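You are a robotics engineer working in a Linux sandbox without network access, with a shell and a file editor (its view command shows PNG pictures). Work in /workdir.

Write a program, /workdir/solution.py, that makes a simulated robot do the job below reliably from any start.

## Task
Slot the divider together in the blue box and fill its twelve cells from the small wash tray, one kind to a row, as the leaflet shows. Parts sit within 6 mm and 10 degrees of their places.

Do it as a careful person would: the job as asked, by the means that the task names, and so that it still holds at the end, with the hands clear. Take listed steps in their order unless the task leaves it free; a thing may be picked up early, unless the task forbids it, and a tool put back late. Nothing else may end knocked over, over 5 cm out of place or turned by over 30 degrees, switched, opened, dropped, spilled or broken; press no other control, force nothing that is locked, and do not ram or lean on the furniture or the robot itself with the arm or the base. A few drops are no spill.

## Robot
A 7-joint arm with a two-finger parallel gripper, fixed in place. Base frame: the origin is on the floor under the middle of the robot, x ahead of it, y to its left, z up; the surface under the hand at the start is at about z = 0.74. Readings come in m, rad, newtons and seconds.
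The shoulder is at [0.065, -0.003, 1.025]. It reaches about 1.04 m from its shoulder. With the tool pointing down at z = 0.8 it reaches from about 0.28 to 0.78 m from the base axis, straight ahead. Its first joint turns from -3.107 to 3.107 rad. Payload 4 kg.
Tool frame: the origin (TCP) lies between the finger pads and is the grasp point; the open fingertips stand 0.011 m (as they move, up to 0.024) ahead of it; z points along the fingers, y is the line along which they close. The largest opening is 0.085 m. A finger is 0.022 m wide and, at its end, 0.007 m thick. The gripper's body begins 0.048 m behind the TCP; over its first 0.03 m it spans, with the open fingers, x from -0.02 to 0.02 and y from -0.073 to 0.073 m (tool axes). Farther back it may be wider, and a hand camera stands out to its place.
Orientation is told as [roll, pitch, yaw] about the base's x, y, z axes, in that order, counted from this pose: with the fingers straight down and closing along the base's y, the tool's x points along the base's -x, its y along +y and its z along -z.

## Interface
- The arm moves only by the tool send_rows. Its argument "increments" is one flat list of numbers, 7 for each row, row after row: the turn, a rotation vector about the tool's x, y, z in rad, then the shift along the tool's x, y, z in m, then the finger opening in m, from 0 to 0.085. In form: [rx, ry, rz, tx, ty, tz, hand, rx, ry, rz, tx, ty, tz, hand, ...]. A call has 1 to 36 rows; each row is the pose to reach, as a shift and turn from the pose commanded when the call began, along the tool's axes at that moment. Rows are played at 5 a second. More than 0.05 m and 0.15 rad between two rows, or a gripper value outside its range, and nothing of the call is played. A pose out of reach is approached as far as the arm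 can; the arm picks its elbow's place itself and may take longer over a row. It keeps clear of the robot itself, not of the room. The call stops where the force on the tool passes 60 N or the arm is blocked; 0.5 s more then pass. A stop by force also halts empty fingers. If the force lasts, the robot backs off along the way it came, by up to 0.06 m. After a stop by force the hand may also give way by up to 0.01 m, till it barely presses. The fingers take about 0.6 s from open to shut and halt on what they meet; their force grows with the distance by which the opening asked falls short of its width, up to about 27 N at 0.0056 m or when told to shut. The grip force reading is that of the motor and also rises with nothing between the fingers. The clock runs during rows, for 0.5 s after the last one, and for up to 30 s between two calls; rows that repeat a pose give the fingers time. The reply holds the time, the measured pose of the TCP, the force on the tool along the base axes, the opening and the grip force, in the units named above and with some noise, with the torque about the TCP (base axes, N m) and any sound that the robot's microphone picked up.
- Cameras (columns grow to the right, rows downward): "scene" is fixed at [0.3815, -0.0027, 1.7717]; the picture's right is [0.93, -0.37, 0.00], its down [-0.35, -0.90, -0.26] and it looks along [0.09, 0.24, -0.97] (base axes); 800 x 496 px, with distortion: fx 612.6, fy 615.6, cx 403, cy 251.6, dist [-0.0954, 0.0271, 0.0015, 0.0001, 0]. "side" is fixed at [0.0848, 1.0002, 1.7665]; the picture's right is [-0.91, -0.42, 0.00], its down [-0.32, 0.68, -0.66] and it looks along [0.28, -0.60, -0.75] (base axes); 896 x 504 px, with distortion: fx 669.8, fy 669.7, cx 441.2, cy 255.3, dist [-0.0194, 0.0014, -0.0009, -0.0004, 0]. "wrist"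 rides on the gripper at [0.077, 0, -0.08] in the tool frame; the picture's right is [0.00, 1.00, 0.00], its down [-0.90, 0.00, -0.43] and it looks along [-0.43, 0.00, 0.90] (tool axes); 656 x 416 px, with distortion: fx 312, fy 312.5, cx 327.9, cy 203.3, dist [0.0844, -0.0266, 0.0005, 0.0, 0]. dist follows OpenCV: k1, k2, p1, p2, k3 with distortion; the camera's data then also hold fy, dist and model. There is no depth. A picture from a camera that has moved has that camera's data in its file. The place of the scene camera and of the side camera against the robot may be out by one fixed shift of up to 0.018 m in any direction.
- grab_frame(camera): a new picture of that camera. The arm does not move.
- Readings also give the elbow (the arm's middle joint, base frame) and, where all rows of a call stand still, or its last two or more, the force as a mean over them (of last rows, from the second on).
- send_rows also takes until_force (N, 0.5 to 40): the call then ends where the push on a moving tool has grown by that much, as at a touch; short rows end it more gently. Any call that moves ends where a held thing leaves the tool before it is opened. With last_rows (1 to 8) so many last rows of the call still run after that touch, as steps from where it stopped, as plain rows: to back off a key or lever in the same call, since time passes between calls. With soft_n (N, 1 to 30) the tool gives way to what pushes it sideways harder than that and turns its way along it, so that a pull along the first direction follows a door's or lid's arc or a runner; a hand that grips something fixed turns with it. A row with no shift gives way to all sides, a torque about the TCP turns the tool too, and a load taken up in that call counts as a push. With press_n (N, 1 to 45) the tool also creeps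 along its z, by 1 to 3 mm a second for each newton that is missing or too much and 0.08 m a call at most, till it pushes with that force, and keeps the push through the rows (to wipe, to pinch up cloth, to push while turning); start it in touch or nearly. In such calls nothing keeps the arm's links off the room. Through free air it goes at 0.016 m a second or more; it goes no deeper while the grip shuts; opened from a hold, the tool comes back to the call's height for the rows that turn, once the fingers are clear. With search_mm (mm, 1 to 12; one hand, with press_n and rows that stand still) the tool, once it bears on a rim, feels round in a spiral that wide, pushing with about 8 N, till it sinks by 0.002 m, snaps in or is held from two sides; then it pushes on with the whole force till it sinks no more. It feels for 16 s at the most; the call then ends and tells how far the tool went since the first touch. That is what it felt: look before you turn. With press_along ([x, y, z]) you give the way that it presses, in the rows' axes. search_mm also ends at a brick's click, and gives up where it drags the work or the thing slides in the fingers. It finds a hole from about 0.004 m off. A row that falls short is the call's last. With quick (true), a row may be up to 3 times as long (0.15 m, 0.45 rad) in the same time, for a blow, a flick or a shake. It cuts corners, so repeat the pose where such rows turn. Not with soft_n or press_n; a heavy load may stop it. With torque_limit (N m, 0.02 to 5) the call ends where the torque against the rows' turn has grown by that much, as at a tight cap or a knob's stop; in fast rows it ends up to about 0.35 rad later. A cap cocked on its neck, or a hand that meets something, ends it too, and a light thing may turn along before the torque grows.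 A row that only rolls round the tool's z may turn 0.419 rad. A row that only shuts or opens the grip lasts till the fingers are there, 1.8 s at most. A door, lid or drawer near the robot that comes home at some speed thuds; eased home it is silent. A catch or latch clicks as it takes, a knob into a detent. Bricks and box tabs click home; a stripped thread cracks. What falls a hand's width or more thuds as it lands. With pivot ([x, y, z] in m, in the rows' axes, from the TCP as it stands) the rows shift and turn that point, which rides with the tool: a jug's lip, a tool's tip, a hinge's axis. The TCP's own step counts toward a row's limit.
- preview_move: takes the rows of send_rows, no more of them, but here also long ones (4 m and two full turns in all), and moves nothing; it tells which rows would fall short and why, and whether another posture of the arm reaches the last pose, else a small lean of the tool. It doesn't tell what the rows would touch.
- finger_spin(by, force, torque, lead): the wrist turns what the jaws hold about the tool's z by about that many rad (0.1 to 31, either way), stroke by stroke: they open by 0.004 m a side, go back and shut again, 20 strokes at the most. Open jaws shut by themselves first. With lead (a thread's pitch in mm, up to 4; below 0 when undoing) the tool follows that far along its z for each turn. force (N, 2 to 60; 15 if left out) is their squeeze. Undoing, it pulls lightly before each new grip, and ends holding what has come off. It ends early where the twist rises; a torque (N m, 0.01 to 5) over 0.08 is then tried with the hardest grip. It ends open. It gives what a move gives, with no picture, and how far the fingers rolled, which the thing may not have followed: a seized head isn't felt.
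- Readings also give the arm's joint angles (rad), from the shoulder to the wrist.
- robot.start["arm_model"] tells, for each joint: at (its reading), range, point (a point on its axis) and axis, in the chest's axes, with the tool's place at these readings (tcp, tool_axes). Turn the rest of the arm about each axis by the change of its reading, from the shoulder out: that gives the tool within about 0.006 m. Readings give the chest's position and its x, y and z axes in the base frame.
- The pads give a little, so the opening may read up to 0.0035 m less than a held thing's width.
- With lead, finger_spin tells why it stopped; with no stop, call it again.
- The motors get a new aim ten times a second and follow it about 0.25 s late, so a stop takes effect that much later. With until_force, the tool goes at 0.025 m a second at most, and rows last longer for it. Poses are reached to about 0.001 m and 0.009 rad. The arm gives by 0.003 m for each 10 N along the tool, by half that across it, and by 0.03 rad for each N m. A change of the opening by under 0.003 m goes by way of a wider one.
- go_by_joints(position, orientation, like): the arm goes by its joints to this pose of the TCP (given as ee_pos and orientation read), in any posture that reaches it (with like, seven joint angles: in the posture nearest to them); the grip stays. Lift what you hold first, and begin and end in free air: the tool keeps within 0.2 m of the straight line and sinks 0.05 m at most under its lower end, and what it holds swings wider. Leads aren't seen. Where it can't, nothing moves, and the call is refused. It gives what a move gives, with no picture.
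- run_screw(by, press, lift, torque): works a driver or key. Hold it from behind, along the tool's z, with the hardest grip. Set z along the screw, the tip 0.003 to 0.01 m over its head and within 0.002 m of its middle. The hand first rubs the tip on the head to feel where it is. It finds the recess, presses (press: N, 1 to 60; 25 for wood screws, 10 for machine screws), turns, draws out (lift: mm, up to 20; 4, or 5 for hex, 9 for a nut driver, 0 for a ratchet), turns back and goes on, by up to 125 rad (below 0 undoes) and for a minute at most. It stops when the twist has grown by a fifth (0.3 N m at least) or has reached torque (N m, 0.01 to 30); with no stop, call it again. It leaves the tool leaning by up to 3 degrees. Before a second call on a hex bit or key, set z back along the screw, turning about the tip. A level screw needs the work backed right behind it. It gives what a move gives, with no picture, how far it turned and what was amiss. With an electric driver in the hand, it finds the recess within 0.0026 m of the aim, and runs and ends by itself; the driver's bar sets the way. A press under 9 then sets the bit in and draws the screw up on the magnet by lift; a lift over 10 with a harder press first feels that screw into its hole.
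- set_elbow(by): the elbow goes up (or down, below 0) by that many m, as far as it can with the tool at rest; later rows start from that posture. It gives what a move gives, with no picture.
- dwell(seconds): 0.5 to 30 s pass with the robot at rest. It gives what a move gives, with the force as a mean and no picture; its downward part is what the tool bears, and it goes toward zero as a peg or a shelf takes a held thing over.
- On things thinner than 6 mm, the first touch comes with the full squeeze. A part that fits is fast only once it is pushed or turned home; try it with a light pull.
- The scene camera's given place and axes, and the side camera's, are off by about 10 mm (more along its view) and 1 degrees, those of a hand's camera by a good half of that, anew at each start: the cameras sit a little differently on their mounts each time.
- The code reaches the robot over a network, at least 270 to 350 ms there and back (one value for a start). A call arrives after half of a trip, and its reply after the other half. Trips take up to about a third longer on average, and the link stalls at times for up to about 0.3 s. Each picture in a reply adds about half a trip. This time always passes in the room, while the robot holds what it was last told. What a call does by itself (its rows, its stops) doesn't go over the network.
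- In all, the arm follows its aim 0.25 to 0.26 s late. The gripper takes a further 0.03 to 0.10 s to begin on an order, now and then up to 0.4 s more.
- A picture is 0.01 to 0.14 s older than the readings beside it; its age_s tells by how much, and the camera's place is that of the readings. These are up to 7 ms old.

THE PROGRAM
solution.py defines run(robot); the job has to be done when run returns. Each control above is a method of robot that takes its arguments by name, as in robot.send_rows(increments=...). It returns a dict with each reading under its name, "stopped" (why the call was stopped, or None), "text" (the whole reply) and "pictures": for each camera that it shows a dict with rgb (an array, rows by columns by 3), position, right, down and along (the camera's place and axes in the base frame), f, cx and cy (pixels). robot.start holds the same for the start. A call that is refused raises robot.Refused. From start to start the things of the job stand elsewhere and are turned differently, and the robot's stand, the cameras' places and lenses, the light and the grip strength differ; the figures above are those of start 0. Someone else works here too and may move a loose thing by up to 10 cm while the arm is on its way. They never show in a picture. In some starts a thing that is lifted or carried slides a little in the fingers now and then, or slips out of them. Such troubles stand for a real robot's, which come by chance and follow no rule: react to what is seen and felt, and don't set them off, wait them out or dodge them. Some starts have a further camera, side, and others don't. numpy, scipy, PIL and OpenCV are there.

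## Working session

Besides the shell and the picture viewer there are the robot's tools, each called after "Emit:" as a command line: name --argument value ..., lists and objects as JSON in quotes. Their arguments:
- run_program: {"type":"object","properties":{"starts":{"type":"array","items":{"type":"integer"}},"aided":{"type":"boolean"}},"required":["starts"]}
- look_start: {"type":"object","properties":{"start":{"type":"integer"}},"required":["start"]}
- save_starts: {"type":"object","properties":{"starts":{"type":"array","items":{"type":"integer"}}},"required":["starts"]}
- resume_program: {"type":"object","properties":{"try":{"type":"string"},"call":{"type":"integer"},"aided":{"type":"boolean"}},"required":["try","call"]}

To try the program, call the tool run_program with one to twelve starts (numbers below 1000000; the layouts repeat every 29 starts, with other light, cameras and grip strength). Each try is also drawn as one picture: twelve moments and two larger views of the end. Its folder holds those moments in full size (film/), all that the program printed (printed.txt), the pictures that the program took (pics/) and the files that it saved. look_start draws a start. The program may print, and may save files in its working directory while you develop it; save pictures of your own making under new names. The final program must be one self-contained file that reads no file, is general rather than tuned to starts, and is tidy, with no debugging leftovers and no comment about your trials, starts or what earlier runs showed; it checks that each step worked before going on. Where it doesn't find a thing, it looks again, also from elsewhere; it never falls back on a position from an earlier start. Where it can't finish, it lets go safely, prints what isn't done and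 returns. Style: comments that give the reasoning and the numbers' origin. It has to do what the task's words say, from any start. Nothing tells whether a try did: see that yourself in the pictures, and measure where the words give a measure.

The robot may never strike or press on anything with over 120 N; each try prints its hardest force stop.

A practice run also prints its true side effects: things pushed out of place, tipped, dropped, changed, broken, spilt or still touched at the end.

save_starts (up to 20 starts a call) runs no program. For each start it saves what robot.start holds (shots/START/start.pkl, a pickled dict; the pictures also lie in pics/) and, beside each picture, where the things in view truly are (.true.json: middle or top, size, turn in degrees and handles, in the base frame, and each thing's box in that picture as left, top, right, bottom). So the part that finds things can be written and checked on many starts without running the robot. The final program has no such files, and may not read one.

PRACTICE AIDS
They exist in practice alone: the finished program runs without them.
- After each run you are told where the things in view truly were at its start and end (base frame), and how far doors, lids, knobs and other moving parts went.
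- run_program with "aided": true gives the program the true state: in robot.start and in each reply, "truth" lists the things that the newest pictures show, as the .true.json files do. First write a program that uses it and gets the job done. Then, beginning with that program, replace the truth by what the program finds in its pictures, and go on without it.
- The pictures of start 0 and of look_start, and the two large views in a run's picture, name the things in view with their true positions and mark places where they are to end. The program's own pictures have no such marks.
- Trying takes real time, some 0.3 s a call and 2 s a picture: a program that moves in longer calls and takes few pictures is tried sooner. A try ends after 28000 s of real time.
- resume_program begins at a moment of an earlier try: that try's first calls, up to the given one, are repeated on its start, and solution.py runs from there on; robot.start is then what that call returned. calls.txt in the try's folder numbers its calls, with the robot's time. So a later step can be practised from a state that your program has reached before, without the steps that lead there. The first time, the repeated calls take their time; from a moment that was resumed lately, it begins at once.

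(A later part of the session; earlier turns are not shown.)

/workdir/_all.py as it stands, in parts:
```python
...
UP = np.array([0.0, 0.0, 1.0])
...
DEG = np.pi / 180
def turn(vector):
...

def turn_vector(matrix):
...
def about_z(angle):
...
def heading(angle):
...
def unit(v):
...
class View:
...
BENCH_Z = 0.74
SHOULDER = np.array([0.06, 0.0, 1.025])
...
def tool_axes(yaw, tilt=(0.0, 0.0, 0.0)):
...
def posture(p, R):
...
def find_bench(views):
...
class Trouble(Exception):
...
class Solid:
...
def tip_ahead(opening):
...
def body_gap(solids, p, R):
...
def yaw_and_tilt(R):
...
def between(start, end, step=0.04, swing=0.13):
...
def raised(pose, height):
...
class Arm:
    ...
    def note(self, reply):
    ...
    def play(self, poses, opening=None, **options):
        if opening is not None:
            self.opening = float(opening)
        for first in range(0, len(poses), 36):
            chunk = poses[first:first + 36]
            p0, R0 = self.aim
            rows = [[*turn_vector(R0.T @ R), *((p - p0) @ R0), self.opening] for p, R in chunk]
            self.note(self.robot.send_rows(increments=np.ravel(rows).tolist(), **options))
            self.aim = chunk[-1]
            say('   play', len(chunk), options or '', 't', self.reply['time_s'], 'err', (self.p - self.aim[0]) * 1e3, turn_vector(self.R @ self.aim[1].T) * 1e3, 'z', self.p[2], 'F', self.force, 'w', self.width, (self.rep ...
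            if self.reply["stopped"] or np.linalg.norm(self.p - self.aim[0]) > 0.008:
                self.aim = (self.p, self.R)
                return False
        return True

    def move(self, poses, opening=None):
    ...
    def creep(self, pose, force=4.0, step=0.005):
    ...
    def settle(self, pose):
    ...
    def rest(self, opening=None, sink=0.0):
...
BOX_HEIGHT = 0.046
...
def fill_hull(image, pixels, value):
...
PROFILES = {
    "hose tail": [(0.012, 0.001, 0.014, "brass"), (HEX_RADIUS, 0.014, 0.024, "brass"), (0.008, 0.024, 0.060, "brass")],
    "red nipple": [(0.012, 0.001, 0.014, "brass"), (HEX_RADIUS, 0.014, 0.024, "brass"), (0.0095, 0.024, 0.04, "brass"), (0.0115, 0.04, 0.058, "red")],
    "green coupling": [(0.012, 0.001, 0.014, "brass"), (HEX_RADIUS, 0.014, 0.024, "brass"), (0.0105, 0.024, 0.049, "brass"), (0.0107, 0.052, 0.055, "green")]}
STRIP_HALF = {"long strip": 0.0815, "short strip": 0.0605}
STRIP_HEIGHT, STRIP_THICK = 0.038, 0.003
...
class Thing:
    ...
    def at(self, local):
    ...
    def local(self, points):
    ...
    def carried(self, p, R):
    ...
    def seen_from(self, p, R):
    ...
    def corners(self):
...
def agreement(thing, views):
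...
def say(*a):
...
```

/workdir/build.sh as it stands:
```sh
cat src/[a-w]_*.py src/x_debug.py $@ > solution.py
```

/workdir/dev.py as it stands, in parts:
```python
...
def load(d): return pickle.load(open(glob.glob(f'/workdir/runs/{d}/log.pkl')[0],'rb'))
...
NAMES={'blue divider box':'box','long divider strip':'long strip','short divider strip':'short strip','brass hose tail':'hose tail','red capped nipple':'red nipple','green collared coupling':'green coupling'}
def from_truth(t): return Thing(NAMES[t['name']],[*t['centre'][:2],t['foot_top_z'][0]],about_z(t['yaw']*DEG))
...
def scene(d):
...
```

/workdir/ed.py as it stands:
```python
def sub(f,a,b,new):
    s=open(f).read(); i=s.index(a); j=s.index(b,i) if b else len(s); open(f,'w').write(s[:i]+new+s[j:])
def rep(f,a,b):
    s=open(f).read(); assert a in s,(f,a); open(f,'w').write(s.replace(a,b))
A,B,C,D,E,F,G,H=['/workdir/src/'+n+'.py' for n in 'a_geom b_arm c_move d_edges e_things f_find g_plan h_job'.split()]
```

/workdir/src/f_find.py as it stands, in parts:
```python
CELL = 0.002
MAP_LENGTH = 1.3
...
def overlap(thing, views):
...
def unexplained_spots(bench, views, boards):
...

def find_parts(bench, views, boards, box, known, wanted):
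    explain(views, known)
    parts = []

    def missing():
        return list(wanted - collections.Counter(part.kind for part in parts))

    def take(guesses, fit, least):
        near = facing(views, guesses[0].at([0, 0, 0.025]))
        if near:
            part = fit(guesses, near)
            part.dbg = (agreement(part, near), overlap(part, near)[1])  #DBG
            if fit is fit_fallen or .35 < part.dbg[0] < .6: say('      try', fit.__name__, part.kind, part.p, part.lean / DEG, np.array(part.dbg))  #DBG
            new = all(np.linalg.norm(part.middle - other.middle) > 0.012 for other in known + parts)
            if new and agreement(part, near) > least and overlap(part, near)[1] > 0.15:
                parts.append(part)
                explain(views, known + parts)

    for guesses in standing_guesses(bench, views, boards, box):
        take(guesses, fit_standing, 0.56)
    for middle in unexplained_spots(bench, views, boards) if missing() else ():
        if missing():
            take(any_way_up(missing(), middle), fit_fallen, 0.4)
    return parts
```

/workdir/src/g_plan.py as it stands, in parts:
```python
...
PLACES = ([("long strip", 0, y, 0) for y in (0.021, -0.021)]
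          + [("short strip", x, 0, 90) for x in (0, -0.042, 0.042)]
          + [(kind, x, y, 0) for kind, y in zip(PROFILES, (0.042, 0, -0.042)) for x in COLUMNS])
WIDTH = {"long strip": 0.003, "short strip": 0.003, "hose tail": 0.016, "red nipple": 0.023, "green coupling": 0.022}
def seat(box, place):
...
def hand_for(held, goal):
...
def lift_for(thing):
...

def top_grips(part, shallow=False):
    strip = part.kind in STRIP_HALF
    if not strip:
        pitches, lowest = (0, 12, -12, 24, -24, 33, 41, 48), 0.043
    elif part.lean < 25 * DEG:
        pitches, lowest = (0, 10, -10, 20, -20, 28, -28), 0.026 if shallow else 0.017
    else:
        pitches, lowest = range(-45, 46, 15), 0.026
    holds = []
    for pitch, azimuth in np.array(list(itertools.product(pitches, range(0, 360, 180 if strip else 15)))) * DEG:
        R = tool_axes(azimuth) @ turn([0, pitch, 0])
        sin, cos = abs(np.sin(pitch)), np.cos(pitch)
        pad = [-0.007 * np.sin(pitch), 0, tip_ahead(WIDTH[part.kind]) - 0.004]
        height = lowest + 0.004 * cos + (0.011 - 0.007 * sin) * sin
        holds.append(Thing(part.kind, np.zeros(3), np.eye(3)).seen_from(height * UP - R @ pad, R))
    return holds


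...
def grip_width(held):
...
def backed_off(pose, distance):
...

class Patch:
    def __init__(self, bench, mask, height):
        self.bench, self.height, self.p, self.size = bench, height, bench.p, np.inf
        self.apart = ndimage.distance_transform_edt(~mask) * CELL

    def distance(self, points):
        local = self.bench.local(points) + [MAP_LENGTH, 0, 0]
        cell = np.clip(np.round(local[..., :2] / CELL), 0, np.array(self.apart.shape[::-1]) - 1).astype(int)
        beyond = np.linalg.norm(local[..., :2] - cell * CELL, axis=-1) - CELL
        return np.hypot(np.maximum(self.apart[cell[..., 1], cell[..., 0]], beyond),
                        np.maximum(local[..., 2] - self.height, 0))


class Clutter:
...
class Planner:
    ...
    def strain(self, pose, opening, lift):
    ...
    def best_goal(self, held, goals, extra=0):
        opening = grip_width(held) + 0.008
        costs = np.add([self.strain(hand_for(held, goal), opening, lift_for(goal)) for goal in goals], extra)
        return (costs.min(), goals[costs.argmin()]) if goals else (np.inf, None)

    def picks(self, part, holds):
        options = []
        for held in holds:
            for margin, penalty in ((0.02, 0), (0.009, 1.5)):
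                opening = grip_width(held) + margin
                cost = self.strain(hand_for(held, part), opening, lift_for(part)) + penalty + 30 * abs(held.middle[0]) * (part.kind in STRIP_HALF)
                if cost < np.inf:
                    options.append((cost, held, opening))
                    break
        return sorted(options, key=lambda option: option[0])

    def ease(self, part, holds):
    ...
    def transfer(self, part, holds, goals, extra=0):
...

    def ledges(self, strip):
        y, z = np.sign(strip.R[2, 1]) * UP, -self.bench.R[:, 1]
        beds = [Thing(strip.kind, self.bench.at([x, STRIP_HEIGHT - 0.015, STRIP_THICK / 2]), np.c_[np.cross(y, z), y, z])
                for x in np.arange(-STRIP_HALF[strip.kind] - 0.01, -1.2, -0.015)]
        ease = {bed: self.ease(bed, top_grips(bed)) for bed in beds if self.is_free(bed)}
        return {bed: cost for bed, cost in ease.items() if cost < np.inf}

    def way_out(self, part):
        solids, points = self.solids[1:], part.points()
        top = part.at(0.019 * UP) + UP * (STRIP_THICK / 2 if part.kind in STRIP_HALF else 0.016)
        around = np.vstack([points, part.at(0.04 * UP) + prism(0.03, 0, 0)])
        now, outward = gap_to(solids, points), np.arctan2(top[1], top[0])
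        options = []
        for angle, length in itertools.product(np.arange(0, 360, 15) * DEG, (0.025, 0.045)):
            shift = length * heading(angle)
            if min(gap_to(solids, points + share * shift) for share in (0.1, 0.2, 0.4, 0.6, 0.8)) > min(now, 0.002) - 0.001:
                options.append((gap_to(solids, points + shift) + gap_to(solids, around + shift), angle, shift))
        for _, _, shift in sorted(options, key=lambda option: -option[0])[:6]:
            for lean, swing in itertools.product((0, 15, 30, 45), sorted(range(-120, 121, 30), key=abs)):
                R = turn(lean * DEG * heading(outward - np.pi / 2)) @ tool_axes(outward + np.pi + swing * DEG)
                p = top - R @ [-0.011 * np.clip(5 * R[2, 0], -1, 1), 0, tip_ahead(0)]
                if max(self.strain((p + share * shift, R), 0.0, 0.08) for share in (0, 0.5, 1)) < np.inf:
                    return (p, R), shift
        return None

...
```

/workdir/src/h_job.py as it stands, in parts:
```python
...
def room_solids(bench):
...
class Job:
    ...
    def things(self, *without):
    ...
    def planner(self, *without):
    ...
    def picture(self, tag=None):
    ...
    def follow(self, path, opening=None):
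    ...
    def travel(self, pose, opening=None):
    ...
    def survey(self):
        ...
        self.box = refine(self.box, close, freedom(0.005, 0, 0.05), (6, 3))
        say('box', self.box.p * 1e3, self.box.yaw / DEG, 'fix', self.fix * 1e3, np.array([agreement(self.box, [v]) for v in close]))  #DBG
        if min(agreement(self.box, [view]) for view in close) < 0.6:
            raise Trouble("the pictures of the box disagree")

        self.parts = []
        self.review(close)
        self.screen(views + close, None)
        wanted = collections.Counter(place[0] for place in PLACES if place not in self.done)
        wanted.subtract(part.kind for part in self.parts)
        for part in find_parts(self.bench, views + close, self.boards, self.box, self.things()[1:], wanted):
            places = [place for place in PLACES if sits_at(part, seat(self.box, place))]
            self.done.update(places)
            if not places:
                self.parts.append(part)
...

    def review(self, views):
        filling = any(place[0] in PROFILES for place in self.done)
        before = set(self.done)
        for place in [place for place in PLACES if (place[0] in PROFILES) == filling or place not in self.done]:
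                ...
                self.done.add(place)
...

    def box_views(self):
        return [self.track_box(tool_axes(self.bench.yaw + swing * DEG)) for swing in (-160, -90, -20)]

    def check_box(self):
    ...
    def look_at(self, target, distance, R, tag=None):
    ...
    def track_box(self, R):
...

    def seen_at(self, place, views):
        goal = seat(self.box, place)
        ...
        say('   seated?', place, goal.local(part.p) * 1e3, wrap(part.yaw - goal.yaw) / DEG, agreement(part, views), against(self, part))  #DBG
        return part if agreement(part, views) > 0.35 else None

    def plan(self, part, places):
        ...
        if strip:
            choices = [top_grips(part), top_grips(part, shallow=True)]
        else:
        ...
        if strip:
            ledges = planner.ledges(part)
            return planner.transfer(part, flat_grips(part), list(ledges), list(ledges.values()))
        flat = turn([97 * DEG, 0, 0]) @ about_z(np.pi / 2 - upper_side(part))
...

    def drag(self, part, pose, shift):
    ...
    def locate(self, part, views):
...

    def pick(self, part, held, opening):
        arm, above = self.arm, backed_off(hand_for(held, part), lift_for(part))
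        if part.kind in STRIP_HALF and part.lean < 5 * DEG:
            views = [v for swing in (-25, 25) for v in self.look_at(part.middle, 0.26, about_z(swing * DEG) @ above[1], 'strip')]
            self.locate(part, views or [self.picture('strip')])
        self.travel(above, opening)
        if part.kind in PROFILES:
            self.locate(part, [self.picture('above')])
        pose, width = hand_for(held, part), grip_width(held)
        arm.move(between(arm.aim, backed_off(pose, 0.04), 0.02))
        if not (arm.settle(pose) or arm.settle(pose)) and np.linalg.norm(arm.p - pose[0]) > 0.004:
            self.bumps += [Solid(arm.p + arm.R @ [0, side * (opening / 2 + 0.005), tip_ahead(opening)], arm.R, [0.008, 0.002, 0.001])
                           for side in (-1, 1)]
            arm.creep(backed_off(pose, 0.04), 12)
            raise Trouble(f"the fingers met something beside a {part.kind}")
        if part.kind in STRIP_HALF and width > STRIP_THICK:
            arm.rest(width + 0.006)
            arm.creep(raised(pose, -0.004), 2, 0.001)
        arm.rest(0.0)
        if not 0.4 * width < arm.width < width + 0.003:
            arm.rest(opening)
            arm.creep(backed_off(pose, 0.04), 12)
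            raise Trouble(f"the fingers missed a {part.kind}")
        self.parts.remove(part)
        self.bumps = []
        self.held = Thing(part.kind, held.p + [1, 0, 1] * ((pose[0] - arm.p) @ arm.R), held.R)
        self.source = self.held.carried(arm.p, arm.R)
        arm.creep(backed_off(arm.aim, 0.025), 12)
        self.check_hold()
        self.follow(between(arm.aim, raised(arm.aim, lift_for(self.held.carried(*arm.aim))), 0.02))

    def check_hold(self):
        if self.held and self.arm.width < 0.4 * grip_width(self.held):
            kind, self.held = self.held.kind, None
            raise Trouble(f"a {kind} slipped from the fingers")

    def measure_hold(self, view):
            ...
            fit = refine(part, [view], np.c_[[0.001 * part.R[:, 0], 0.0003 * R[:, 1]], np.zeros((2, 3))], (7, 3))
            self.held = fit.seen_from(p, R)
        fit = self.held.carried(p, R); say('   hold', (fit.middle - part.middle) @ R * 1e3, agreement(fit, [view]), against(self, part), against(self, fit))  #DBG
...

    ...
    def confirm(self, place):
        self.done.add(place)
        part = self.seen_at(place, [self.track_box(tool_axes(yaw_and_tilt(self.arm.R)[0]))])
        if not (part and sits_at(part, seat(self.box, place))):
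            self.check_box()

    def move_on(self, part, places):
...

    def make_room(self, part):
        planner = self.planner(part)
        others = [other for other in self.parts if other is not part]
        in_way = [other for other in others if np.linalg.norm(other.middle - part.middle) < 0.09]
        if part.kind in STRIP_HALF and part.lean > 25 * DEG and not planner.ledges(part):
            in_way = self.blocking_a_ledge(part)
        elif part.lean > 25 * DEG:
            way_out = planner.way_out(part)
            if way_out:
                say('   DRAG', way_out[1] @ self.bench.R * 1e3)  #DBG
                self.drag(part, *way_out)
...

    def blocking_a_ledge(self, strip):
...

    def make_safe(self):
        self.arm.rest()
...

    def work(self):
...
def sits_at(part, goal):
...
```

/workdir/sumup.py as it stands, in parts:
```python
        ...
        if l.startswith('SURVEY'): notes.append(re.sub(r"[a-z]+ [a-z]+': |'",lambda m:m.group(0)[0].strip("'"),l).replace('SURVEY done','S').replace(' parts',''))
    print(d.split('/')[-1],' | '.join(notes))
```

```bash
cd /workdir && cat > e3.py <<'E'
from ed import *
sub(H,'''        before = set(self.done)''','''    def box_views''','''        amiss = {place for place in self.done if (place[0] in PROFILES) == filling and not self.is_seated(place, views)}
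        self.done -= amiss
        return not amiss

''')
rep(H,"def seen_at(","def is_seated(")
rep(H,"return part if agreement(part, views) > 0.35 else None","return agreement(part, views) > 0.35 and sits_at(part, goal)")
sub(H,'''        part = self.seen_at(place, [self.track''','''            self.check_box()''','''        if not self.is_seated(place, [self.track_box(tool_axes(yaw_and_tilt(self.arm.R)[0]))]):
''')
sub(H,'''        wanted = collections.Counter(place[0]''','''            places = [place for place in PLACES if sits''','''        vacant = [seat(self.box, place) for place in PLACES if place not in self.done]
        for part in find_parts(self.bench, views + close, self.boards, self.box, self.things()[1:], vacant):
''')
rep(F,"def find_parts(bench, views, boards, box, known, wanted):","def find_parts(bench, views, boards, box, known, vacant):")
rep(F,"list(wanted - collections","list(collections.Counter(goal.kind for goal in vacant) - collections")
rep(F,'''    for middle in unexplained_spots(''','''    for goal in vacant:
        kinds = [kind for kind in missing() if kind == goal.kind or {kind, goal.kind} <= set(PROFILES)]
        if kinds and overlap(goal, views)[1] > 0.15:
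            take([Thing(kind, goal.p, goal.R) for kind in kinds], fit_fallen, 0.5)
    for middle in unexplained_spots(''')
E
python e3.py; cat > t22.py <<'E'
from dev import *
for k in range(29):
    s=pickle.load(open(f'shots/{k}/start.pkl','rb')); c,y,_=find_bench([View(s['pictures']['scene'])]); bench=Thing('bench',c,about_z(y))
    T=json.load(open(glob.glob(f'shots/{k}/pics/*scene.true.json')[0])); T=T if isinstance(T,list) else T['things']
    P=[from_truth(t) for t in T if t['name'] in NAMES]
    cl=Clutter.__new__(Clutter); m=np.zeros((275,650),np.uint8)
    S=[p for p in P if 'strip' in p.kind]
    fill_hull(m,(bench.local(np.vstack([p.at([[x,y,0] for x in(-.06,.06) for y in (-.02,.02)]) for p in S]))[:,:2]+[MAP_LENGTH,0])/CELL,1)
    cl.bulk=cl.rims=Patch(bench,m>0,.03)
    j=Job.__new__(Job); j.bench=bench; j.boards=[Thing('board',bench.at([-.4,.45,0]),bench.R)]; j.clutter=cl; j.box=[p for p in P if p.kind=='box'][0]; j.parts=[p for p in P if p.kind!='box']; j.done=set(); j.bumps=[]
    out=[]
    for kind in STRIP_HALF:
        s=Thing(kind,[0,0,0],turn([np.pi/2,0,0])); L=j.planner(s).ledges(s)
        out.append(f'{bench.local(min(L,key=L.get).p)[0]:.2f}' if L else f'b{len(j.blocking_a_ledge(s))}')
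    print(k,*out,end='; ')
E
time python t22.py
cat > src/x_drop.py <<'E'

DROPS = dict(KINDS)
def _run(robot):
    rng = np.random.default_rng(int(abs(robot.start['pictures']['scene']['f']) * 1000) + SEED)
    job = Job(robot); budget = dict(DROPS); pick0, track0 = job.pick, job.track_box
    state = dict(at=None, n=-1)
    def drop(where):
        say('DROP', job.held.kind, where); state['at'] = None
        w = job.arm.width
        if rng.random() < .5: job.arm.play([job.arm.aim] * 3, w + .004)
        else: job.arm.play(between(job.arm.aim, (job.arm.aim[0] + [*rng.uniform(-.04, .04, 2), .02], job.arm.aim[1]), .015), w + .004)
        job.arm.rest(0.0); job.check_hold()
    def pick(part, held, opening):
        pick0(part, held, opening)
        key = 'strip' if part.kind in STRIP_HALF else 'fit'
        if len(job.done) > state['n'] and part.lean < .1:
            state['n'] = len(job.done)
            if rng.random() < budget.get(key, 0):
                state['at'] = rng.choice(WHERE)
                if state['at'] == 'lift': drop('lift')
                if state['at'] == 'way':
                    t = rng.uniform(.2, .8); p, R = job.arm.aim; q = p + t * (job.box.p - p) * [1, 1, 0] + .03 * UP
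                    with contextlib.suppress(Trouble): job.travel((q, R))
                    drop('way')
    lower0 = job.lower
    def lower(goal, entry):
        if state['at'] == 'box':
            p, R = raised(hand_for(job.held, goal), lift_for(goal))
            job.travel((p + [*rng.uniform(-.02, .02, 2), .01], R)); drop('box')
        return lower0(goal, entry)
    step0 = job.step
    class Stop(Exception): pass
    def step(kind):
        if kind in PROFILES and 'fit' not in DROPS: raise Stop
        step0(kind)
    job.pick, job.lower, job.step = pick, lower, step
    survey0 = job.survey; cnt = collections.Counter()
    def survey():
        cnt[len(job.done)] += 1
        if cnt[len(job.done)] > 4: raise Stop
        survey0()
    job.survey = survey
    with contextlib.suppress(Stop): job.work()
    say('RESULT', len(job.done))
print = (lambda P: lambda *a, **k: P(*a, **k) if k.get('file') else None)(print)
E
cat > drop.sh <<'E'
echo "
KINDS=$1; WHERE=$2; SEED=${3:-0}" > /tmp/cfg.py; sh build.sh /tmp/cfg.py src/x_drop.py; python -c "import solution"
E
sh drop.sh "{'strip':.5}" "['lift','lift','way','box']"
```

```text
0 -0.47 -0.48; 1 -0.54 -0.55; 2 b0 b0; 3 -0.24 -0.25; 4 b0 b0; 5 -0.74 -0.73; 6 b0 b0; 7 -0.53 -0.52; 8 -0.50 -0.49; 9 -0.60 -0.60; 10 -0.33 -0.54; 11 b0 b0; 12 -0.35 -0.34; 13 -0.36 -0.36; 14 -0.12 -0.13; 15 -0.23 -0.22; 16 b0 b0; 17 -0.47 -0.48; 18 -0.27 -0.27; 19 -0.50 -0.27; 20 -0.54 -0.10; 21 b0 b0; 22 b0 b0; 23 -0.44 -0.43; 24 -0.42 -0.16; 25 b0 b0; 26 b0 b0; 27 b0 b0; 28 b0 b0; 
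real	1m50.093s
user	1m48.323s
sys	0m0.315s
```

```bash
cd /workdir; ls runs | tail -2; python -c "import solution; print('ok')"; cat > t23.py <<'E'
from dev import *
for k in (2,11,22,1):
    s=pickle.load(open(f'shots/{k}/start.pkl','rb')); c,y,_=find_bench([View(s['pictures']['scene'])]); bench=Thing('bench',c,about_z(y))
    print('layout',k,'shoulder',bench.local(SHOULDER))
    S=room_solids(bench); yv,z=UP,-bench.R[:,1]
    for x in (-.08,-.15,-.25,-.35,-.5,-.65,-.8):
        bed=Thing('short strip',bench.at([x,.023,.0015]),np.c_[np.cross(yv,z),yv,z]); row=[]
        for h in top_grips(bed):
            pose=hand_for(h,bed); P=[pose,backed_off(pose,.08),raised(pose,.08)]
            why=''
            for p in P:
                q,span=posture(*p)
                why+='s'*(span>.727)+'4'*(q[3]>2.42)+'5'*(abs(q[4])>2)+'6'*(not .3<q[5]<1.9)+'7'*(abs(q[6])>2.4)
                why+=''.join(n for n,so in zip('BRWPM',S) if body_gap([so],*p)<.004)
            row.append(''.join(sorted(set(why))) or 'OK')
        print(x,' '.join(f'{r:6s}' for r in row))
E
sed -i "s/'s'\*(span>.727)+'4'\*(q\[3\]>2.42)+'5'\*(abs(q\[4\])>2)+'6'\*(not .3<q\[5\]<1.9)+'7'\*(abs(q\[6\])>2.4)/''.join(n for n,b in zip('s4567',(span>.727,q[3]>2.42,abs(q[4])>2,not .3<q[5]<1.9,abs(q[6])>2.4)) if b)/" t23.py; python t23.py; python -c "
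import pickle;s=pickle.load(open('shots/2/start.pkl','rb'));m=s['arm_model'];print([j['range'] for j in (m['joints'] if 'joints' in m else m)])"
```

```text
015_start15
015_start9
ok
layout 2 shoulder [-0.4  -0.36  0.28]
-0.08 456BP  6BR    456PR  R      PR     R      R      R      R      PR     R      4567PR 6R     456P  
-0.15 4567BP BR     456PR  R      46PR   R      R      R      R      467PR  R      4567PR R      456P  
-0.25 47BMP  BR     467MP  R      46PR   R      4PR    47PR   R      467PR  R      46MP   R      4MP   
-0.35 BMP    BR     47MP   R      467P   47PR   46P    467P   4PR    46P    R      4MP    R      MP    
-0.5 BM     47BPR  MP     47PR   MP     456P   47MP   4MP    4567P  MP     4PR    MP     4PR    MP    
-0.65 BM     4567BP M      456MP  M      46MP   MP     MP     467MP  MP     4567MP M      456P   M     
-0.8 6BMs   56BMP  M      56MP   M      MP     M      M      MP     M      56MP   M      56MP   67Ms  
layout 11 shoulder [-0.36 -0.29  0.28]
-0.08 456BP  6BR    46PR   R      PR     R      R      R      R      PR     R      467PR  6R     4567P 
-0.15 47BMP  BR     46PR   R      4PR    R      PR     PR     R      47PR   R      467PR  R      4BMP  
-0.25 47BMP  BR     47MP   R      4P     PR     4PR    47PR   PR     47P    PR     4MP    R      4MP   
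-0.35 BMP    BR     47MP   47PR   47P    47PR   46P    467P   4PR    4P     4PR    4MP    PR     MP    
-0.5 BMP    47BPR  MP     47PR   MP     4P     47MP   4MP    47MP   MP     4PR    MP     4PR    MP    
-0.65 6BM    456BP  M      46MP   M      MP     MP     MP     MP     MP     467MP  M      4567MP 6M    
-0.8 6BMs   56BMP  6M     5MP    M      M      M      M      M      M      5MP    6M     56MP   67Ms  
layout 22 shoulder [-0.42 -0.34  0.28]
-0.08 456BP  6BR    456PR  R      R      R      R      R      R      R      R      4567PR 6R     456P  
-0.15 4567BP BR     456PR  R      4PR    R      R      R      R      47PR   R      4567PR R      456BP 
-0.25 47BMP  BR     4567BP R      46PR   R      4PR    47PR   R      467PR  R      456BP  R      4MP   
-0.35 47BMP  BR     47MP   R      467P   47PR   4PR    47PR   4PR    46P    PR     4MP    R      4MP   
-0.5 BMP    47BPR  MP     47PR   47MP   467P   47MP   4MP    46P    4MP    4PR    MP     4PR    MP    
-0.65 BM     467BP  M      456MP  MP     4MP    MP     MP     47MP   MP     4567MP M      46P    M     
-0.8 6BM    456BMP M      56MP   M      MP     M      M      MP     M      56MP   M      456MP  6M    
layout 1 shoulder [-0.47 -0.46  0.28]
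-0.08 56B    6BRs   56     R      5R     R      R      R      R      5R     R      56     67Rs   56    
-0.15 56BP   6BR    56P    R      56R    R      R      R      R      56R    R      56P    6R     56P   
-0.25 567BP  BR     456P   R      456P   R      5R     5R     R      4567P  R      456P   R      56P   
-0.35 BP     B      4567P  R      456P   R      456P   4567P  R      456P   R      456P   OK     P     
-0.5 BM     B      MP     OK     467MP  4567P  4567P  456P   456P   46MP   OK     MP     OK     M     
-0.65 BM     56BP   M      4567P  MP     456MP  56MP   56MP   4567MP MP     456P   M      56P    M     
-0.8 6BM    56BP   M      56P    M      5MP    M      M      5MP    M      56P    M      56P    6M    Traceback (most recent call last):
  File "<string>", line 2, in <module>
    import pickle;s=pickle.load(open('shots/2/start.pkl','rb'));m=s['arm_model'];print([j['range'] for j in (m['joints'] if 'joints' in m else m)])
                                                                                        ~^^^^^^^^^
TypeError: string indices must be integers, not 'str'
```

```bash
cd /workdir && cat > e4.py <<'E'
from ed import *
sub(G,'''def top_grips(part''','''class Patch''','''class Hold(Thing):
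    def __init__(self, kind, p, R, width, sweep=0.0):
        super().__init__(kind, -p @ R, R.T)
        self.width, self.sweep = width, sweep
        self.span = width + 2 * STRIP_HEIGHT * np.sin(sweep)

    def closing(self, part, opening, shares):
        tipped = Thing(part.kind, part.p, part.R @ turn([-np.sign(part.R[2, 1]) * self.sweep, 0, 0]))
        p, R = hand_for(self, tipped)
        deeper = STRIP_HEIGHT * (1 - np.cos(self.sweep)) + tip_ahead(self.width) - tip_ahead(self.span)
        return [((p + (1 - share) * deeper * R[:, 2], R), opening - share * (self.span - self.width)) for share in shares]


def top_grips(part, shallow=False, sweep=0.0):
    if part.kind in STRIP_HALF:
        pitches, azimuths, lowest = (0, 10, -10, 20, -20, 28, -28), (0, 180), 0.026 if shallow else 0.017
    else:
        pitches, azimuths, lowest = (0, 12, -12, 24, -24, 33, 41, 48), range(0, 360, 15), 0.043
    holds = []
    for pitch, azimuth in np.array(list(itertools.product(pitches, azimuths))) * DEG:
        R = tool_axes(azimuth) @ turn([0, pitch, 0])
        sin, cos = abs(np.sin(pitch)), np.cos(pitch)
        pad = [-0.007 * np.sin(pitch), 0, tip_ahead(WIDTH[part.kind]) - 0.004]
        height = lowest + 0.004 * cos + (0.011 - 0.007 * sin) * sin
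        holds.append(Hold(part.kind, height * UP - R @ pad, R, WIDTH[part.kind], sweep))
    return holds


def scoop_grips(strip):
    sweeps = [sweep for sweep in np.array([20, 38, 48]) * DEG if 0 < strip.lean - sweep < 60 * DEG]
    return [held for sweep in sweeps for held in top_grips(strip, True, sweep)]


def grip_at(kind, tip, y, z, width):
    return Hold(kind, tip - tip_ahead(width) * z, np.c_[np.cross(y, z), y, z], width)


def upper_side(part):
    return np.arctan2(part.R[2, 1], part.R[2, 0])


def lying_grips(part, pitches, by_foot=False):
    height = part.at(0.046 * UP)[2] - part.corners()[:, 2].min()
    width = 0.024 if by_foot else WIDTH[part.kind]
    holds = []
    for pitch, roll, side in itertools.product(np.array(pitches) * DEG, np.array([0, 18, -18]) * DEG, (1, -1)):
        sin, cos, outward = np.sin(pitch), np.cos(pitch), heading(upper_side(part) + roll)
        if by_foot:
            tip = (0.012 - 0.011 * sin) * UP - 0.006 * sin * outward
        else:
            depth = np.clip(height - 0.0025 - 0.024 * abs(roll), 0.005, 0.009)
            tip = (0.046 - 0.011 * sin * np.clip(3 * cos, -1, 1)) * UP + (0.011 * abs(cos) - depth) * outward
        holds.append(grip_at(part.kind, tip, side * np.cross(UP, outward), -cos * UP - sin * outward, width))
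    return holds


def end_grips(part):
    length = PROFILES[part.kind][-1][2]
    holds = []
    for roll, side in itertools.product(np.arange(-45, 46, 15) * DEG, (1, -1)):
        z = -heading(upper_side(part) + roll)
        holds.append(grip_at(part.kind, length / 2 * UP + 0.005 * (1 - abs(roll)) * z, side * UP, z, length))
    return holds


def flat_grips(part):
    face = np.array([0, np.sign(part.R[2, 1]), 0])
    roll = np.clip(np.arctan2(part.R[2, 2], abs(part.R[2, 1])), -25 * DEG, 25 * DEG)
    outward, across = np.cos(roll) * face + np.sin(roll) * UP, np.cos(roll) * UP - np.sin(roll) * face
    end = STRIP_HALF[part.kind] - 0.007
    holds = []
    for pitch, along, side in itertools.product(np.array([0, 15, -15, 30, -30]) * DEG, (0, 0.025, -0.025, end, -end), (1, -1)):
        depth = 0.0005 + STRIP_HEIGHT / 2 * abs(np.sin(roll)) - 0.011 * abs(np.sin(pitch))
        tip = [along, 0, STRIP_HEIGHT / 2] - depth * outward
        if abs(along) < end or pitch == 0:
            holds.append(grip_at(part.kind, tip, side * across, [np.sin(pitch), 0, 0] - np.cos(pitch) * outward, STRIP_HEIGHT))
    return holds


def backed_off(pose, distance):
    p, R = pose
    return p + distance * unit(UP - R[2, 1] * R[:, 1]), R


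''')
rep(G,"opening = grip_width(held) + 0.008","opening = held.width + 0.008")
sub(G,'''                opening = grip_width(held) + margin''','''                if cost < np.inf:''','''                opening = held.span + margin
                stages = held.closing(part, opening, (0, 0.3, 0.6) if held.sweep else (0,))
                cost = max(self.strain(*stage, lift_for(part)) for stage in stages) + penalty
                cost += 30 * abs(held.middle[0]) * (part.kind in STRIP_HALF)
''')
sub(G,'''    def ledges(self, strip):''','''    def way_out''','''    def rim_beds(self, strip, box):
        beds = {}
        for way, x, shift in itertools.product((1, -1), (0.058, 0.013, -0.029, -0.071), (0.009, -0.009)):
            y, z = np.sign(strip.R[2, 1]) * UP, way * box.R[:, 0]
            bed = Thing(strip.kind, box.at([way * x, shift, BOX_HEIGHT + STRIP_THICK / 2]), np.c_[np.cross(y, z), y, z])
            beds[bed] = self.ease(bed, scoop_grips(bed))
        return {bed: cost for bed, cost in beds.items() if cost < np.inf}

''')
rep(H,"choices = [top_grips(part), top_grips(part, shallow=True)]","""choices = [top_grips(part), top_grips(part, shallow=True)] if part.lean < 45 * DEG else []
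            choices += [scoop_grips(part)] if part.at(STRIP_HEIGHT * UP)[2] > BENCH_Z + 0.036 else []""")
rep(H,'''            ledges = planner.ledges(part)
            return planner.transfer(part, flat_grips(part), list(ledges), list(ledges.values()))''','''            beds = planner.rim_beds(part, self.box)
            return planner.transfer(part, flat_grips(part), list(beds), list(beds.values()))''')
sub(H,'''    def make_room''','''    def make_safe''','''    def make_room(self, part):
        way_out = part.lean > 25 * DEG and self.planner(part).way_out(part)
        if way_out:
            say('   DRAG', way_out[1] @ self.bench.R * 1e3)  #DBG
            self.drag(part, *way_out)
            return True
        near = [other for other in self.parts if other is not part and np.linalg.norm(other.middle - part.middle) < 0.09]
        return any(self.move_on(other, []) for other in near)

''')
sub(H,'''    def pick(self''','''    def check_hold''','''    def pick(self, part, held, opening):
        arm, above = self.arm, backed_off(held.closing(part, opening, [0])[0][0], lift_for(part))
        if part.kind in STRIP_HALF and part.lean < 3 * DEG:
            views = [v for swing in (-25, 25) for v in self.look_at(part.middle, 0.26, about_z(swing * DEG) @ above[1], 'strip')]
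            self.locate(part, views or [self.picture('strip')])
        self.travel(above, opening)
        if part.kind in PROFILES:
            self.locate(part, [self.picture('above')])
        (pose, _), *stages = held.closing(part, opening, np.linspace(0, 1, 13))
        arm.move(between(arm.aim, backed_off(pose, 0.04), 0.02))
        if not (arm.settle(pose) or arm.settle(pose)) and np.linalg.norm(arm.p - pose[0]) > 0.004:
            self.bumps += [Solid(arm.p + arm.R @ [0, side * (opening / 2 + 0.005), tip_ahead(opening)], arm.R, [0.008, 0.002, 0.001])
                           for side in (-1, 1)]
            arm.creep(backed_off(pose, 0.04), 12)
            raise Trouble(f"the fingers met something beside a {part.kind}")
        if held.sweep:
            arm.play(*map(list, zip(*stages)))
            pose = arm.aim
        elif held.width == STRIP_HEIGHT:
            arm.rest(held.width + 0.006)
            arm.creep(raised(pose, -0.003), 2, 0.001)
        arm.rest(0.0)
        if not 0.4 * held.width < arm.width < held.width + 0.003:
            arm.rest(opening)
            arm.creep(backed_off(pose, 0.04), 12)
            raise Trouble(f"the fingers missed a {part.kind}")
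        self.parts.remove(part)
        self.bumps = []
        held.p += [1, 0, 1] * ((pose[0] - arm.p) @ arm.R)
        self.held, self.source = held, held.carried(arm.p, arm.R)
        arm.creep(backed_off(arm.aim, 0.025), 12)
        self.check_hold()
        self.follow(between(arm.aim, raised(arm.aim, lift_for(held.carried(*arm.aim))), 0.02))

''')
rep(H,"0.4 * grip_width(self.held)","0.4 * self.held.width")
rep(H,"self.held = fit.seen_from(p, R)","self.held.p = fit.seen_from(p, R).p")
sub(C,'''        if opening is not None:
            self.opening''','''            self.note(self.robot.send_rows''','''        openings = np.broadcast_to(self.opening if opening is None else opening, len(poses))
        self.opening = openings[-1]
        for first in range(0, len(poses), 36):
            chunk = poses[first:first + 36]
            p0, R0 = self.aim
            rows = [[*turn_vector(R0.T @ R), *((p - p0) @ R0), hand] for (p, R), hand in zip(chunk, openings[first:])]
''')
E
python e4.py; grep -n "grip_width\|ledge" src/[a-w]_*.py; python - <<'E'
s=open('/workdir/t22.py').read()
i=s.index("    for kind in STRIP_HALF:")
s=s[:i]+'''    for kind,n in (('long strip',1),('short strip',4)):
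        j.done=set(PLACES[:n]); s=Thing(kind,[0,0,0],turn([np.pi/2,0,0])); L=j.planner(s).rim_beds(s,j.box)
        b=L and min(L,key=L.get)
        out.append(f'{len(L)}@{j.box.local(b.p)[0]*np.sign(b.R[:,2]@j.box.R[:,0]):.3f}/{L[b]:.0f}' if L else 'NONE')
    print(k,*out,end='; ',flush=True)
'''
open('/workdir/t22.py','w').write(s)
E
time python t22.py
```

```text
0 13@0.058/6 6@0.058/6; 1 8@0.058/6 4@0.058/6; 2 9@-0.071/6 5@0.058/6; 3 10@-0.071/6 6@0.058/6; 4 7@-0.071/6 3@0.058/8; 5 12@-0.071/6 5@0.058/7; 6 10@-0.071/6 6@0.058/6; 7 10@-0.071/6 6@0.058/6; 8 8@-0.071/6 4@0.058/6; 9 5@-0.071/7 2@-0.071/12; 10 7@-0.071/6 3@0.058/8; 11 10@0.058/6 6@0.058/6; 12 9@0.058/5 5@0.058/5; 13 10@-0.071/6 6@0.058/6; 14 10@-0.071/6 5@0.058/7; 15 7@0.058/7 2@0.058/7; 16 14@0.058/6 5@0.058/6; 17 10@-0.071/6 6@0.058/7; 18 6@-0.071/8 2@0.013/12; 19 10@-0.071/6 6@0.058/6; 20 10@0.058/6 6@0.058/6; 21 16@-0.071/6 6@0.058/6; 22 14@-0.071/6 7@0.058/8; 23 10@-0.071/6 6@0.058/6; 24 10@-0.071/6 6@0.058/6; 25 10@0.058/6 6@0.058/6; 26 10@0.058/6 6@0.058/6; 27 9@0.058/6 4@0.058/6; 28 15@-0.071/6 6@0.058/6; 
real	5m49.394s
user	5m43.679s
sys	0m0.293s
```

```bash
cd /workdir && sed -i 's/np.linspace(0, 1, 13))/np.linspace(0, 1, 9))/' src/h_job.py && sh drop.sh "{'strip':.5}" "['lift','lift','way','box']" && echo built
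```

```text
built
```

Emit:
run_program --starts '[9,16,18]' --aided true

```text
start 9: the program ran to its end; ended at 1258 s after 582 calls; force stops 0; side effects: none; picture: runs/016_start9/film.png
truly, at the start (base frame, m): blue divider box middle [0.509, 0.128, 0.763], turned 179.0 degrees; long divider strip middle [0.519, 0.343, 0.771], turned -102.0 degrees; long divider strip middle [0.482, 0.35, 0.771], turned -102.0 degrees; short divider strip middle [0.445, 0.358, 0.771], turned -102.0 degrees; short divider strip middle [0.408, 0.366, 0.771], turned -102.0 degrees; short divider strip middle [0.37, 0.374, 0.771], turned -102.0 degrees; brass hose tail middle [0.448, -0.281, 0.77], turned -55.0 degrees; brass hose tail middle [0.468, -0.017, 0.77], turned -157.0 degrees; brass hose tail middle [0.677, -0.241, 0.77], turned 131.0 degrees; brass hose tail middle [0.364, 0.146, 0.77], turned 174.0 degrees; red capped nipple middle [0.407, 0.004, 0.769], turned 95.0 degrees; red capped nipple middle [0.581, -0.244, 0.769], turned 0.0 degrees; red capped nipple middle [0.382, 0.226, 0.769], turned -85.0 degrees; red capped nipple middle [0.56, -0.184, 0.775], turned 102.0 degrees; green collared coupling middle [0.336, 0.006, 0.768], turned 112.0 degrees; green collared coupling middle [0.349, -0.277, 0.768], turned 13.0 degrees
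truly, at the end (base frame, m): blue divider box middle [0.51, 0.126, 0.763], turned 178.0 degrees; long divider strip middle [0.511, 0.147, 0.765], turned 178.0 degrees; long divider strip middle [0.509, 0.105, 0.765], turned 178.0 degrees; short divider strip middle [0.51, 0.126, 0.765], turned -92.0 degrees; short divider strip middle [0.552, 0.125, 0.765], turned 88.0 degrees; short divider strip middle [0.468, 0.128, 0.765], turned -92.0 degrees; brass hose tail middle [0.448, -0.281, 0.77], turned -55.0 degrees; brass hose tail middle [0.468, -0.017, 0.77], turned -157.0 degrees; brass hose tail middle [0.677, -0.241, 0.77], turned 131.0 degrees; brass hose tail middle [0.364, 0.146, 0.77], turned 174.0 degrees; red capped nipple middle [0.407, 0.004, 0.769], turned 95.0 degrees; red capped nipple middle [0.581, -0.244, 0.769], turned 0.0 degrees; red capped nipple middle [0.382, 0.226, 0.769], turned -85.0 degrees; red capped nipple middle [0.56, -0.184, 0.775], turned 102.0 degrees; green collared coupling middle [0.336, 0.006, 0.768], turned 112.0 degrees; green collared coupling middle [0.349, -0.277, 0.768], turned 13.0 degrees

start 16: the program ran to its end; ended at 913 s after 449 calls; force stops 0; side effects: none; picture: runs/016_start16/film.png
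truly, at the start (base frame, m): blue divider box middle [0.488, 0.473, 0.763], turned 138.0 degrees; long divider strip middle [0.368, 0.627, 0.771], turned -63.0 degrees; long divider strip middle [0.335, 0.609, 0.771], turned -63.0 degrees; short divider strip middle [0.301, 0.592, 0.771], turned -63.0 degrees; short divider strip middle [0.267, 0.574, 0.771], turned -63.0 degrees; short divider strip middle [0.233, 0.557, 0.771], turned -63.0 degrees; brass hose tail middle [0.819, 0.234, 0.77], turned 73.0 degrees; brass hose tail middle [0.512, 0.307, 0.77], turned -16.0 degrees; brass hose tail middle [0.7, 0.228, 0.776], turned 141.0 degrees; brass hose tail middle [0.347, 0.431, 0.77], turned 112.0 degrees; red capped nipple middle [0.877, 0.306, 0.769], turned -72.0 degrees; red capped nipple middle [0.75, 0.164, 0.769], turned -151.0 degrees; red capped nipple middle [0.549, 0.347, 0.769], turned 53.0 degrees; red capped nipple middle [0.73, 0.101, 0.769], turned -48.0 degrees; green collared coupling middle [0.525, 0.136, 0.768], turned -26.0 degrees; green collared coupling middle [0.662, 0.062, 0.768], turned -96.0 degrees
truly, at the end (base frame, m): blue divider box middle [0.483, 0.478, 0.763], turned 138.0 degrees; long divider strip middle [0.497, 0.494, 0.765], turned -42.0 degrees; long divider strip middle [0.469, 0.463, 0.765], turned -42.0 degrees; short divider strip middle [0.538, 0.44, 0.787], turned -136.0 degrees; short divider strip middle [0.452, 0.506, 0.765], turned -132.0 degrees; short divider strip middle [0.483, 0.478, 0.765], turned -132.0 degrees; brass hose tail middle [0.819, 0.234, 0.77], turned 73.0 degrees; brass hose tail middle [0.512, 0.307, 0.77], turned -16.0 degrees; brass hose tail middle [0.7, 0.228, 0.776], turned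 141.0 degrees; brass hose tail middle [0.347, 0.431, 0.77], turned 112.0 degrees; red capped nipple middle [0.877, 0.306, 0.769], turned -72.0 degrees; red capped nipple middle [0.75, 0.164, 0.769], turned -151.0 degrees; red capped nipple middle [0.608, 0.426, 0.769], turned 64.0 degrees; red capped nipple middle [0.73, 0.101, 0.769], turned -48.0 degrees; green collared coupling middle [0.525, 0.136, 0.768], turned -26.0 degrees; green collared coupling middle [0.662, 0.062, 0.768], turned -96.0 degrees

start 18: the program ran to its end; ended at 505 s after 247 calls; force stops 0; side effects: none; picture: runs/016_start18/film.png
truly, at the start (base frame, m): blue divider box middle [0.53, 0.274, 0.763], turned -147.0 degrees; long divider strip middle [0.364, 0.481, 0.771], turned -48.0 degrees; long divider strip middle [0.336, 0.456, 0.771], turned -48.0 degrees; short divider strip middle [0.308, 0.43, 0.771], turned -48.0 degrees; short divider strip middle [0.28, 0.405, 0.771], turned -48.0 degrees; short divider strip middle [0.252, 0.379, 0.771], turned -48.0 degrees; brass hose tail middle [0.754, -0.009, 0.77], turned -162.0 degrees; brass hose tail middle [0.351, 0.265, 0.77], turned 87.0 degrees; brass hose tail middle [0.7, 0.086, 0.776], turned 141.0 degrees; brass hose tail middle [0.342, 0.178, 0.77], turned -165.0 degrees; red capped nipple middle [0.405, 0.144, 0.769], turned -38.0 degrees; red capped nipple middle [0.7, 0.163, 0.775], turned 150.0 degrees; red capped nipple middle [0.77, 0.072, 0.769], turned 13.0 degrees; red capped nipple middle [0.465, 0.102, 0.769], turned 52.0 degrees; green collared coupling middle [0.895, 0.173, 0.768], turned 125.0 degrees; green collared coupling middle [0.8, 0.213, 0.768], turned -101.0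 degrees
truly, at the end (base frame, m): blue divider box middle [0.528, 0.273, 0.763], turned -147.0 degrees; long divider strip middle [0.539, 0.255, 0.765], turned -147.0 degrees; long divider strip middle [0.517, 0.291, 0.765], turned -147.0 degrees; short divider strip middle [0.307, 0.429, 0.771], turned -48.0 degrees; short divider strip middle [0.279, 0.404, 0.771], turned -48.0 degrees; short divider strip middle [0.493, 0.257, 0.786], turned 123.0 degrees; brass hose tail middle [0.754, -0.009, 0.77], turned -162.0 degrees; brass hose tail middle [0.351, 0.265, 0.77], turned 87.0 degrees; brass hose tail middle [0.7, 0.086, 0.776], turned 141.0 degrees; brass hose tail middle [0.342, 0.178, 0.77], turned -165.0 degrees; red capped nipple middle [0.405, 0.144, 0.769], turned -38.0 degrees; red capped nipple middle [0.7, 0.163, 0.775], turned 150.0 degrees; red capped nipple middle [0.77, 0.072, 0.769], turned 13.0 degrees; red capped nipple middle [0.465, 0.102, 0.769], turned 52.0 degrees; green collared coupling middle [0.895, 0.173, 0.768], turned 125.0 degrees; green collared coupling middle [0.8, 0.213, 0.768], turned -101.0 degrees
```

```bash
cd /workdir; sed -i "s/ | '.join(notes))/ | '.join(notes).replace('TROUBLE ','!').replace(' strip','').replace(' from the fingers','').replace('g4, ','').replace('r4, ','').replace('h4, ',''))/" sumup.py; python sumup.py 016 | cut -c1-1500
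```

```text
016_start9 !the box was moved | S 0 {l2, s3} [] | DROP short box | !a short slipped | S 2 {s3} [] | DROP short lift | !a short slipped | S 3 {s2} [(short, 89), (short, 5)] | DRAG [-38.96  22.52   0.  ] | DRAG [25.   -0.01  0.  ] | DRAG [-43.46  11.66   0.  ] | DRAG [-24.15   6.48   0.  ] | via:short | via:short | via:short | !the fingers missed a short | S 4 {s1} [(short, 92)] | H:short[-0.4 -1.   3.4][-0.3  2.   3.4]t1 | RESULT 5
016_start16 S 0 {l2, s3} [] | DROP long box | !a long slipped | S 1 {s3, l1} [(long, 14)] | H:long[-0.2 -0.5  2.4][-0.1 -0.4  2.4]t0 | DROP short lift | !a short slipped | S 4 {s1} [(short, 89)] | via:short | !the fingers missed a short | S 4 {s1} [(short, 90)] | !the fingers missed a short | S 4 {s1} [(short, 92)] | via:short | !the fingers missed a short | S 4 {s1} [(short, 91)] | via:short | !the fingers missed a short | RESULT 4
016_start18 S 0 {l2, s3} [] | DROP long lift | !a long slipped | S 1 {s3, l1} [] | DROP short box | !a short slipped | S 2 {s3} [(short, 88)] | !the fingers met something beside a short | !the arm fell short of a pose | !the arm fell short of a pose | !the arm fell short of a pose | RESULT 2
```

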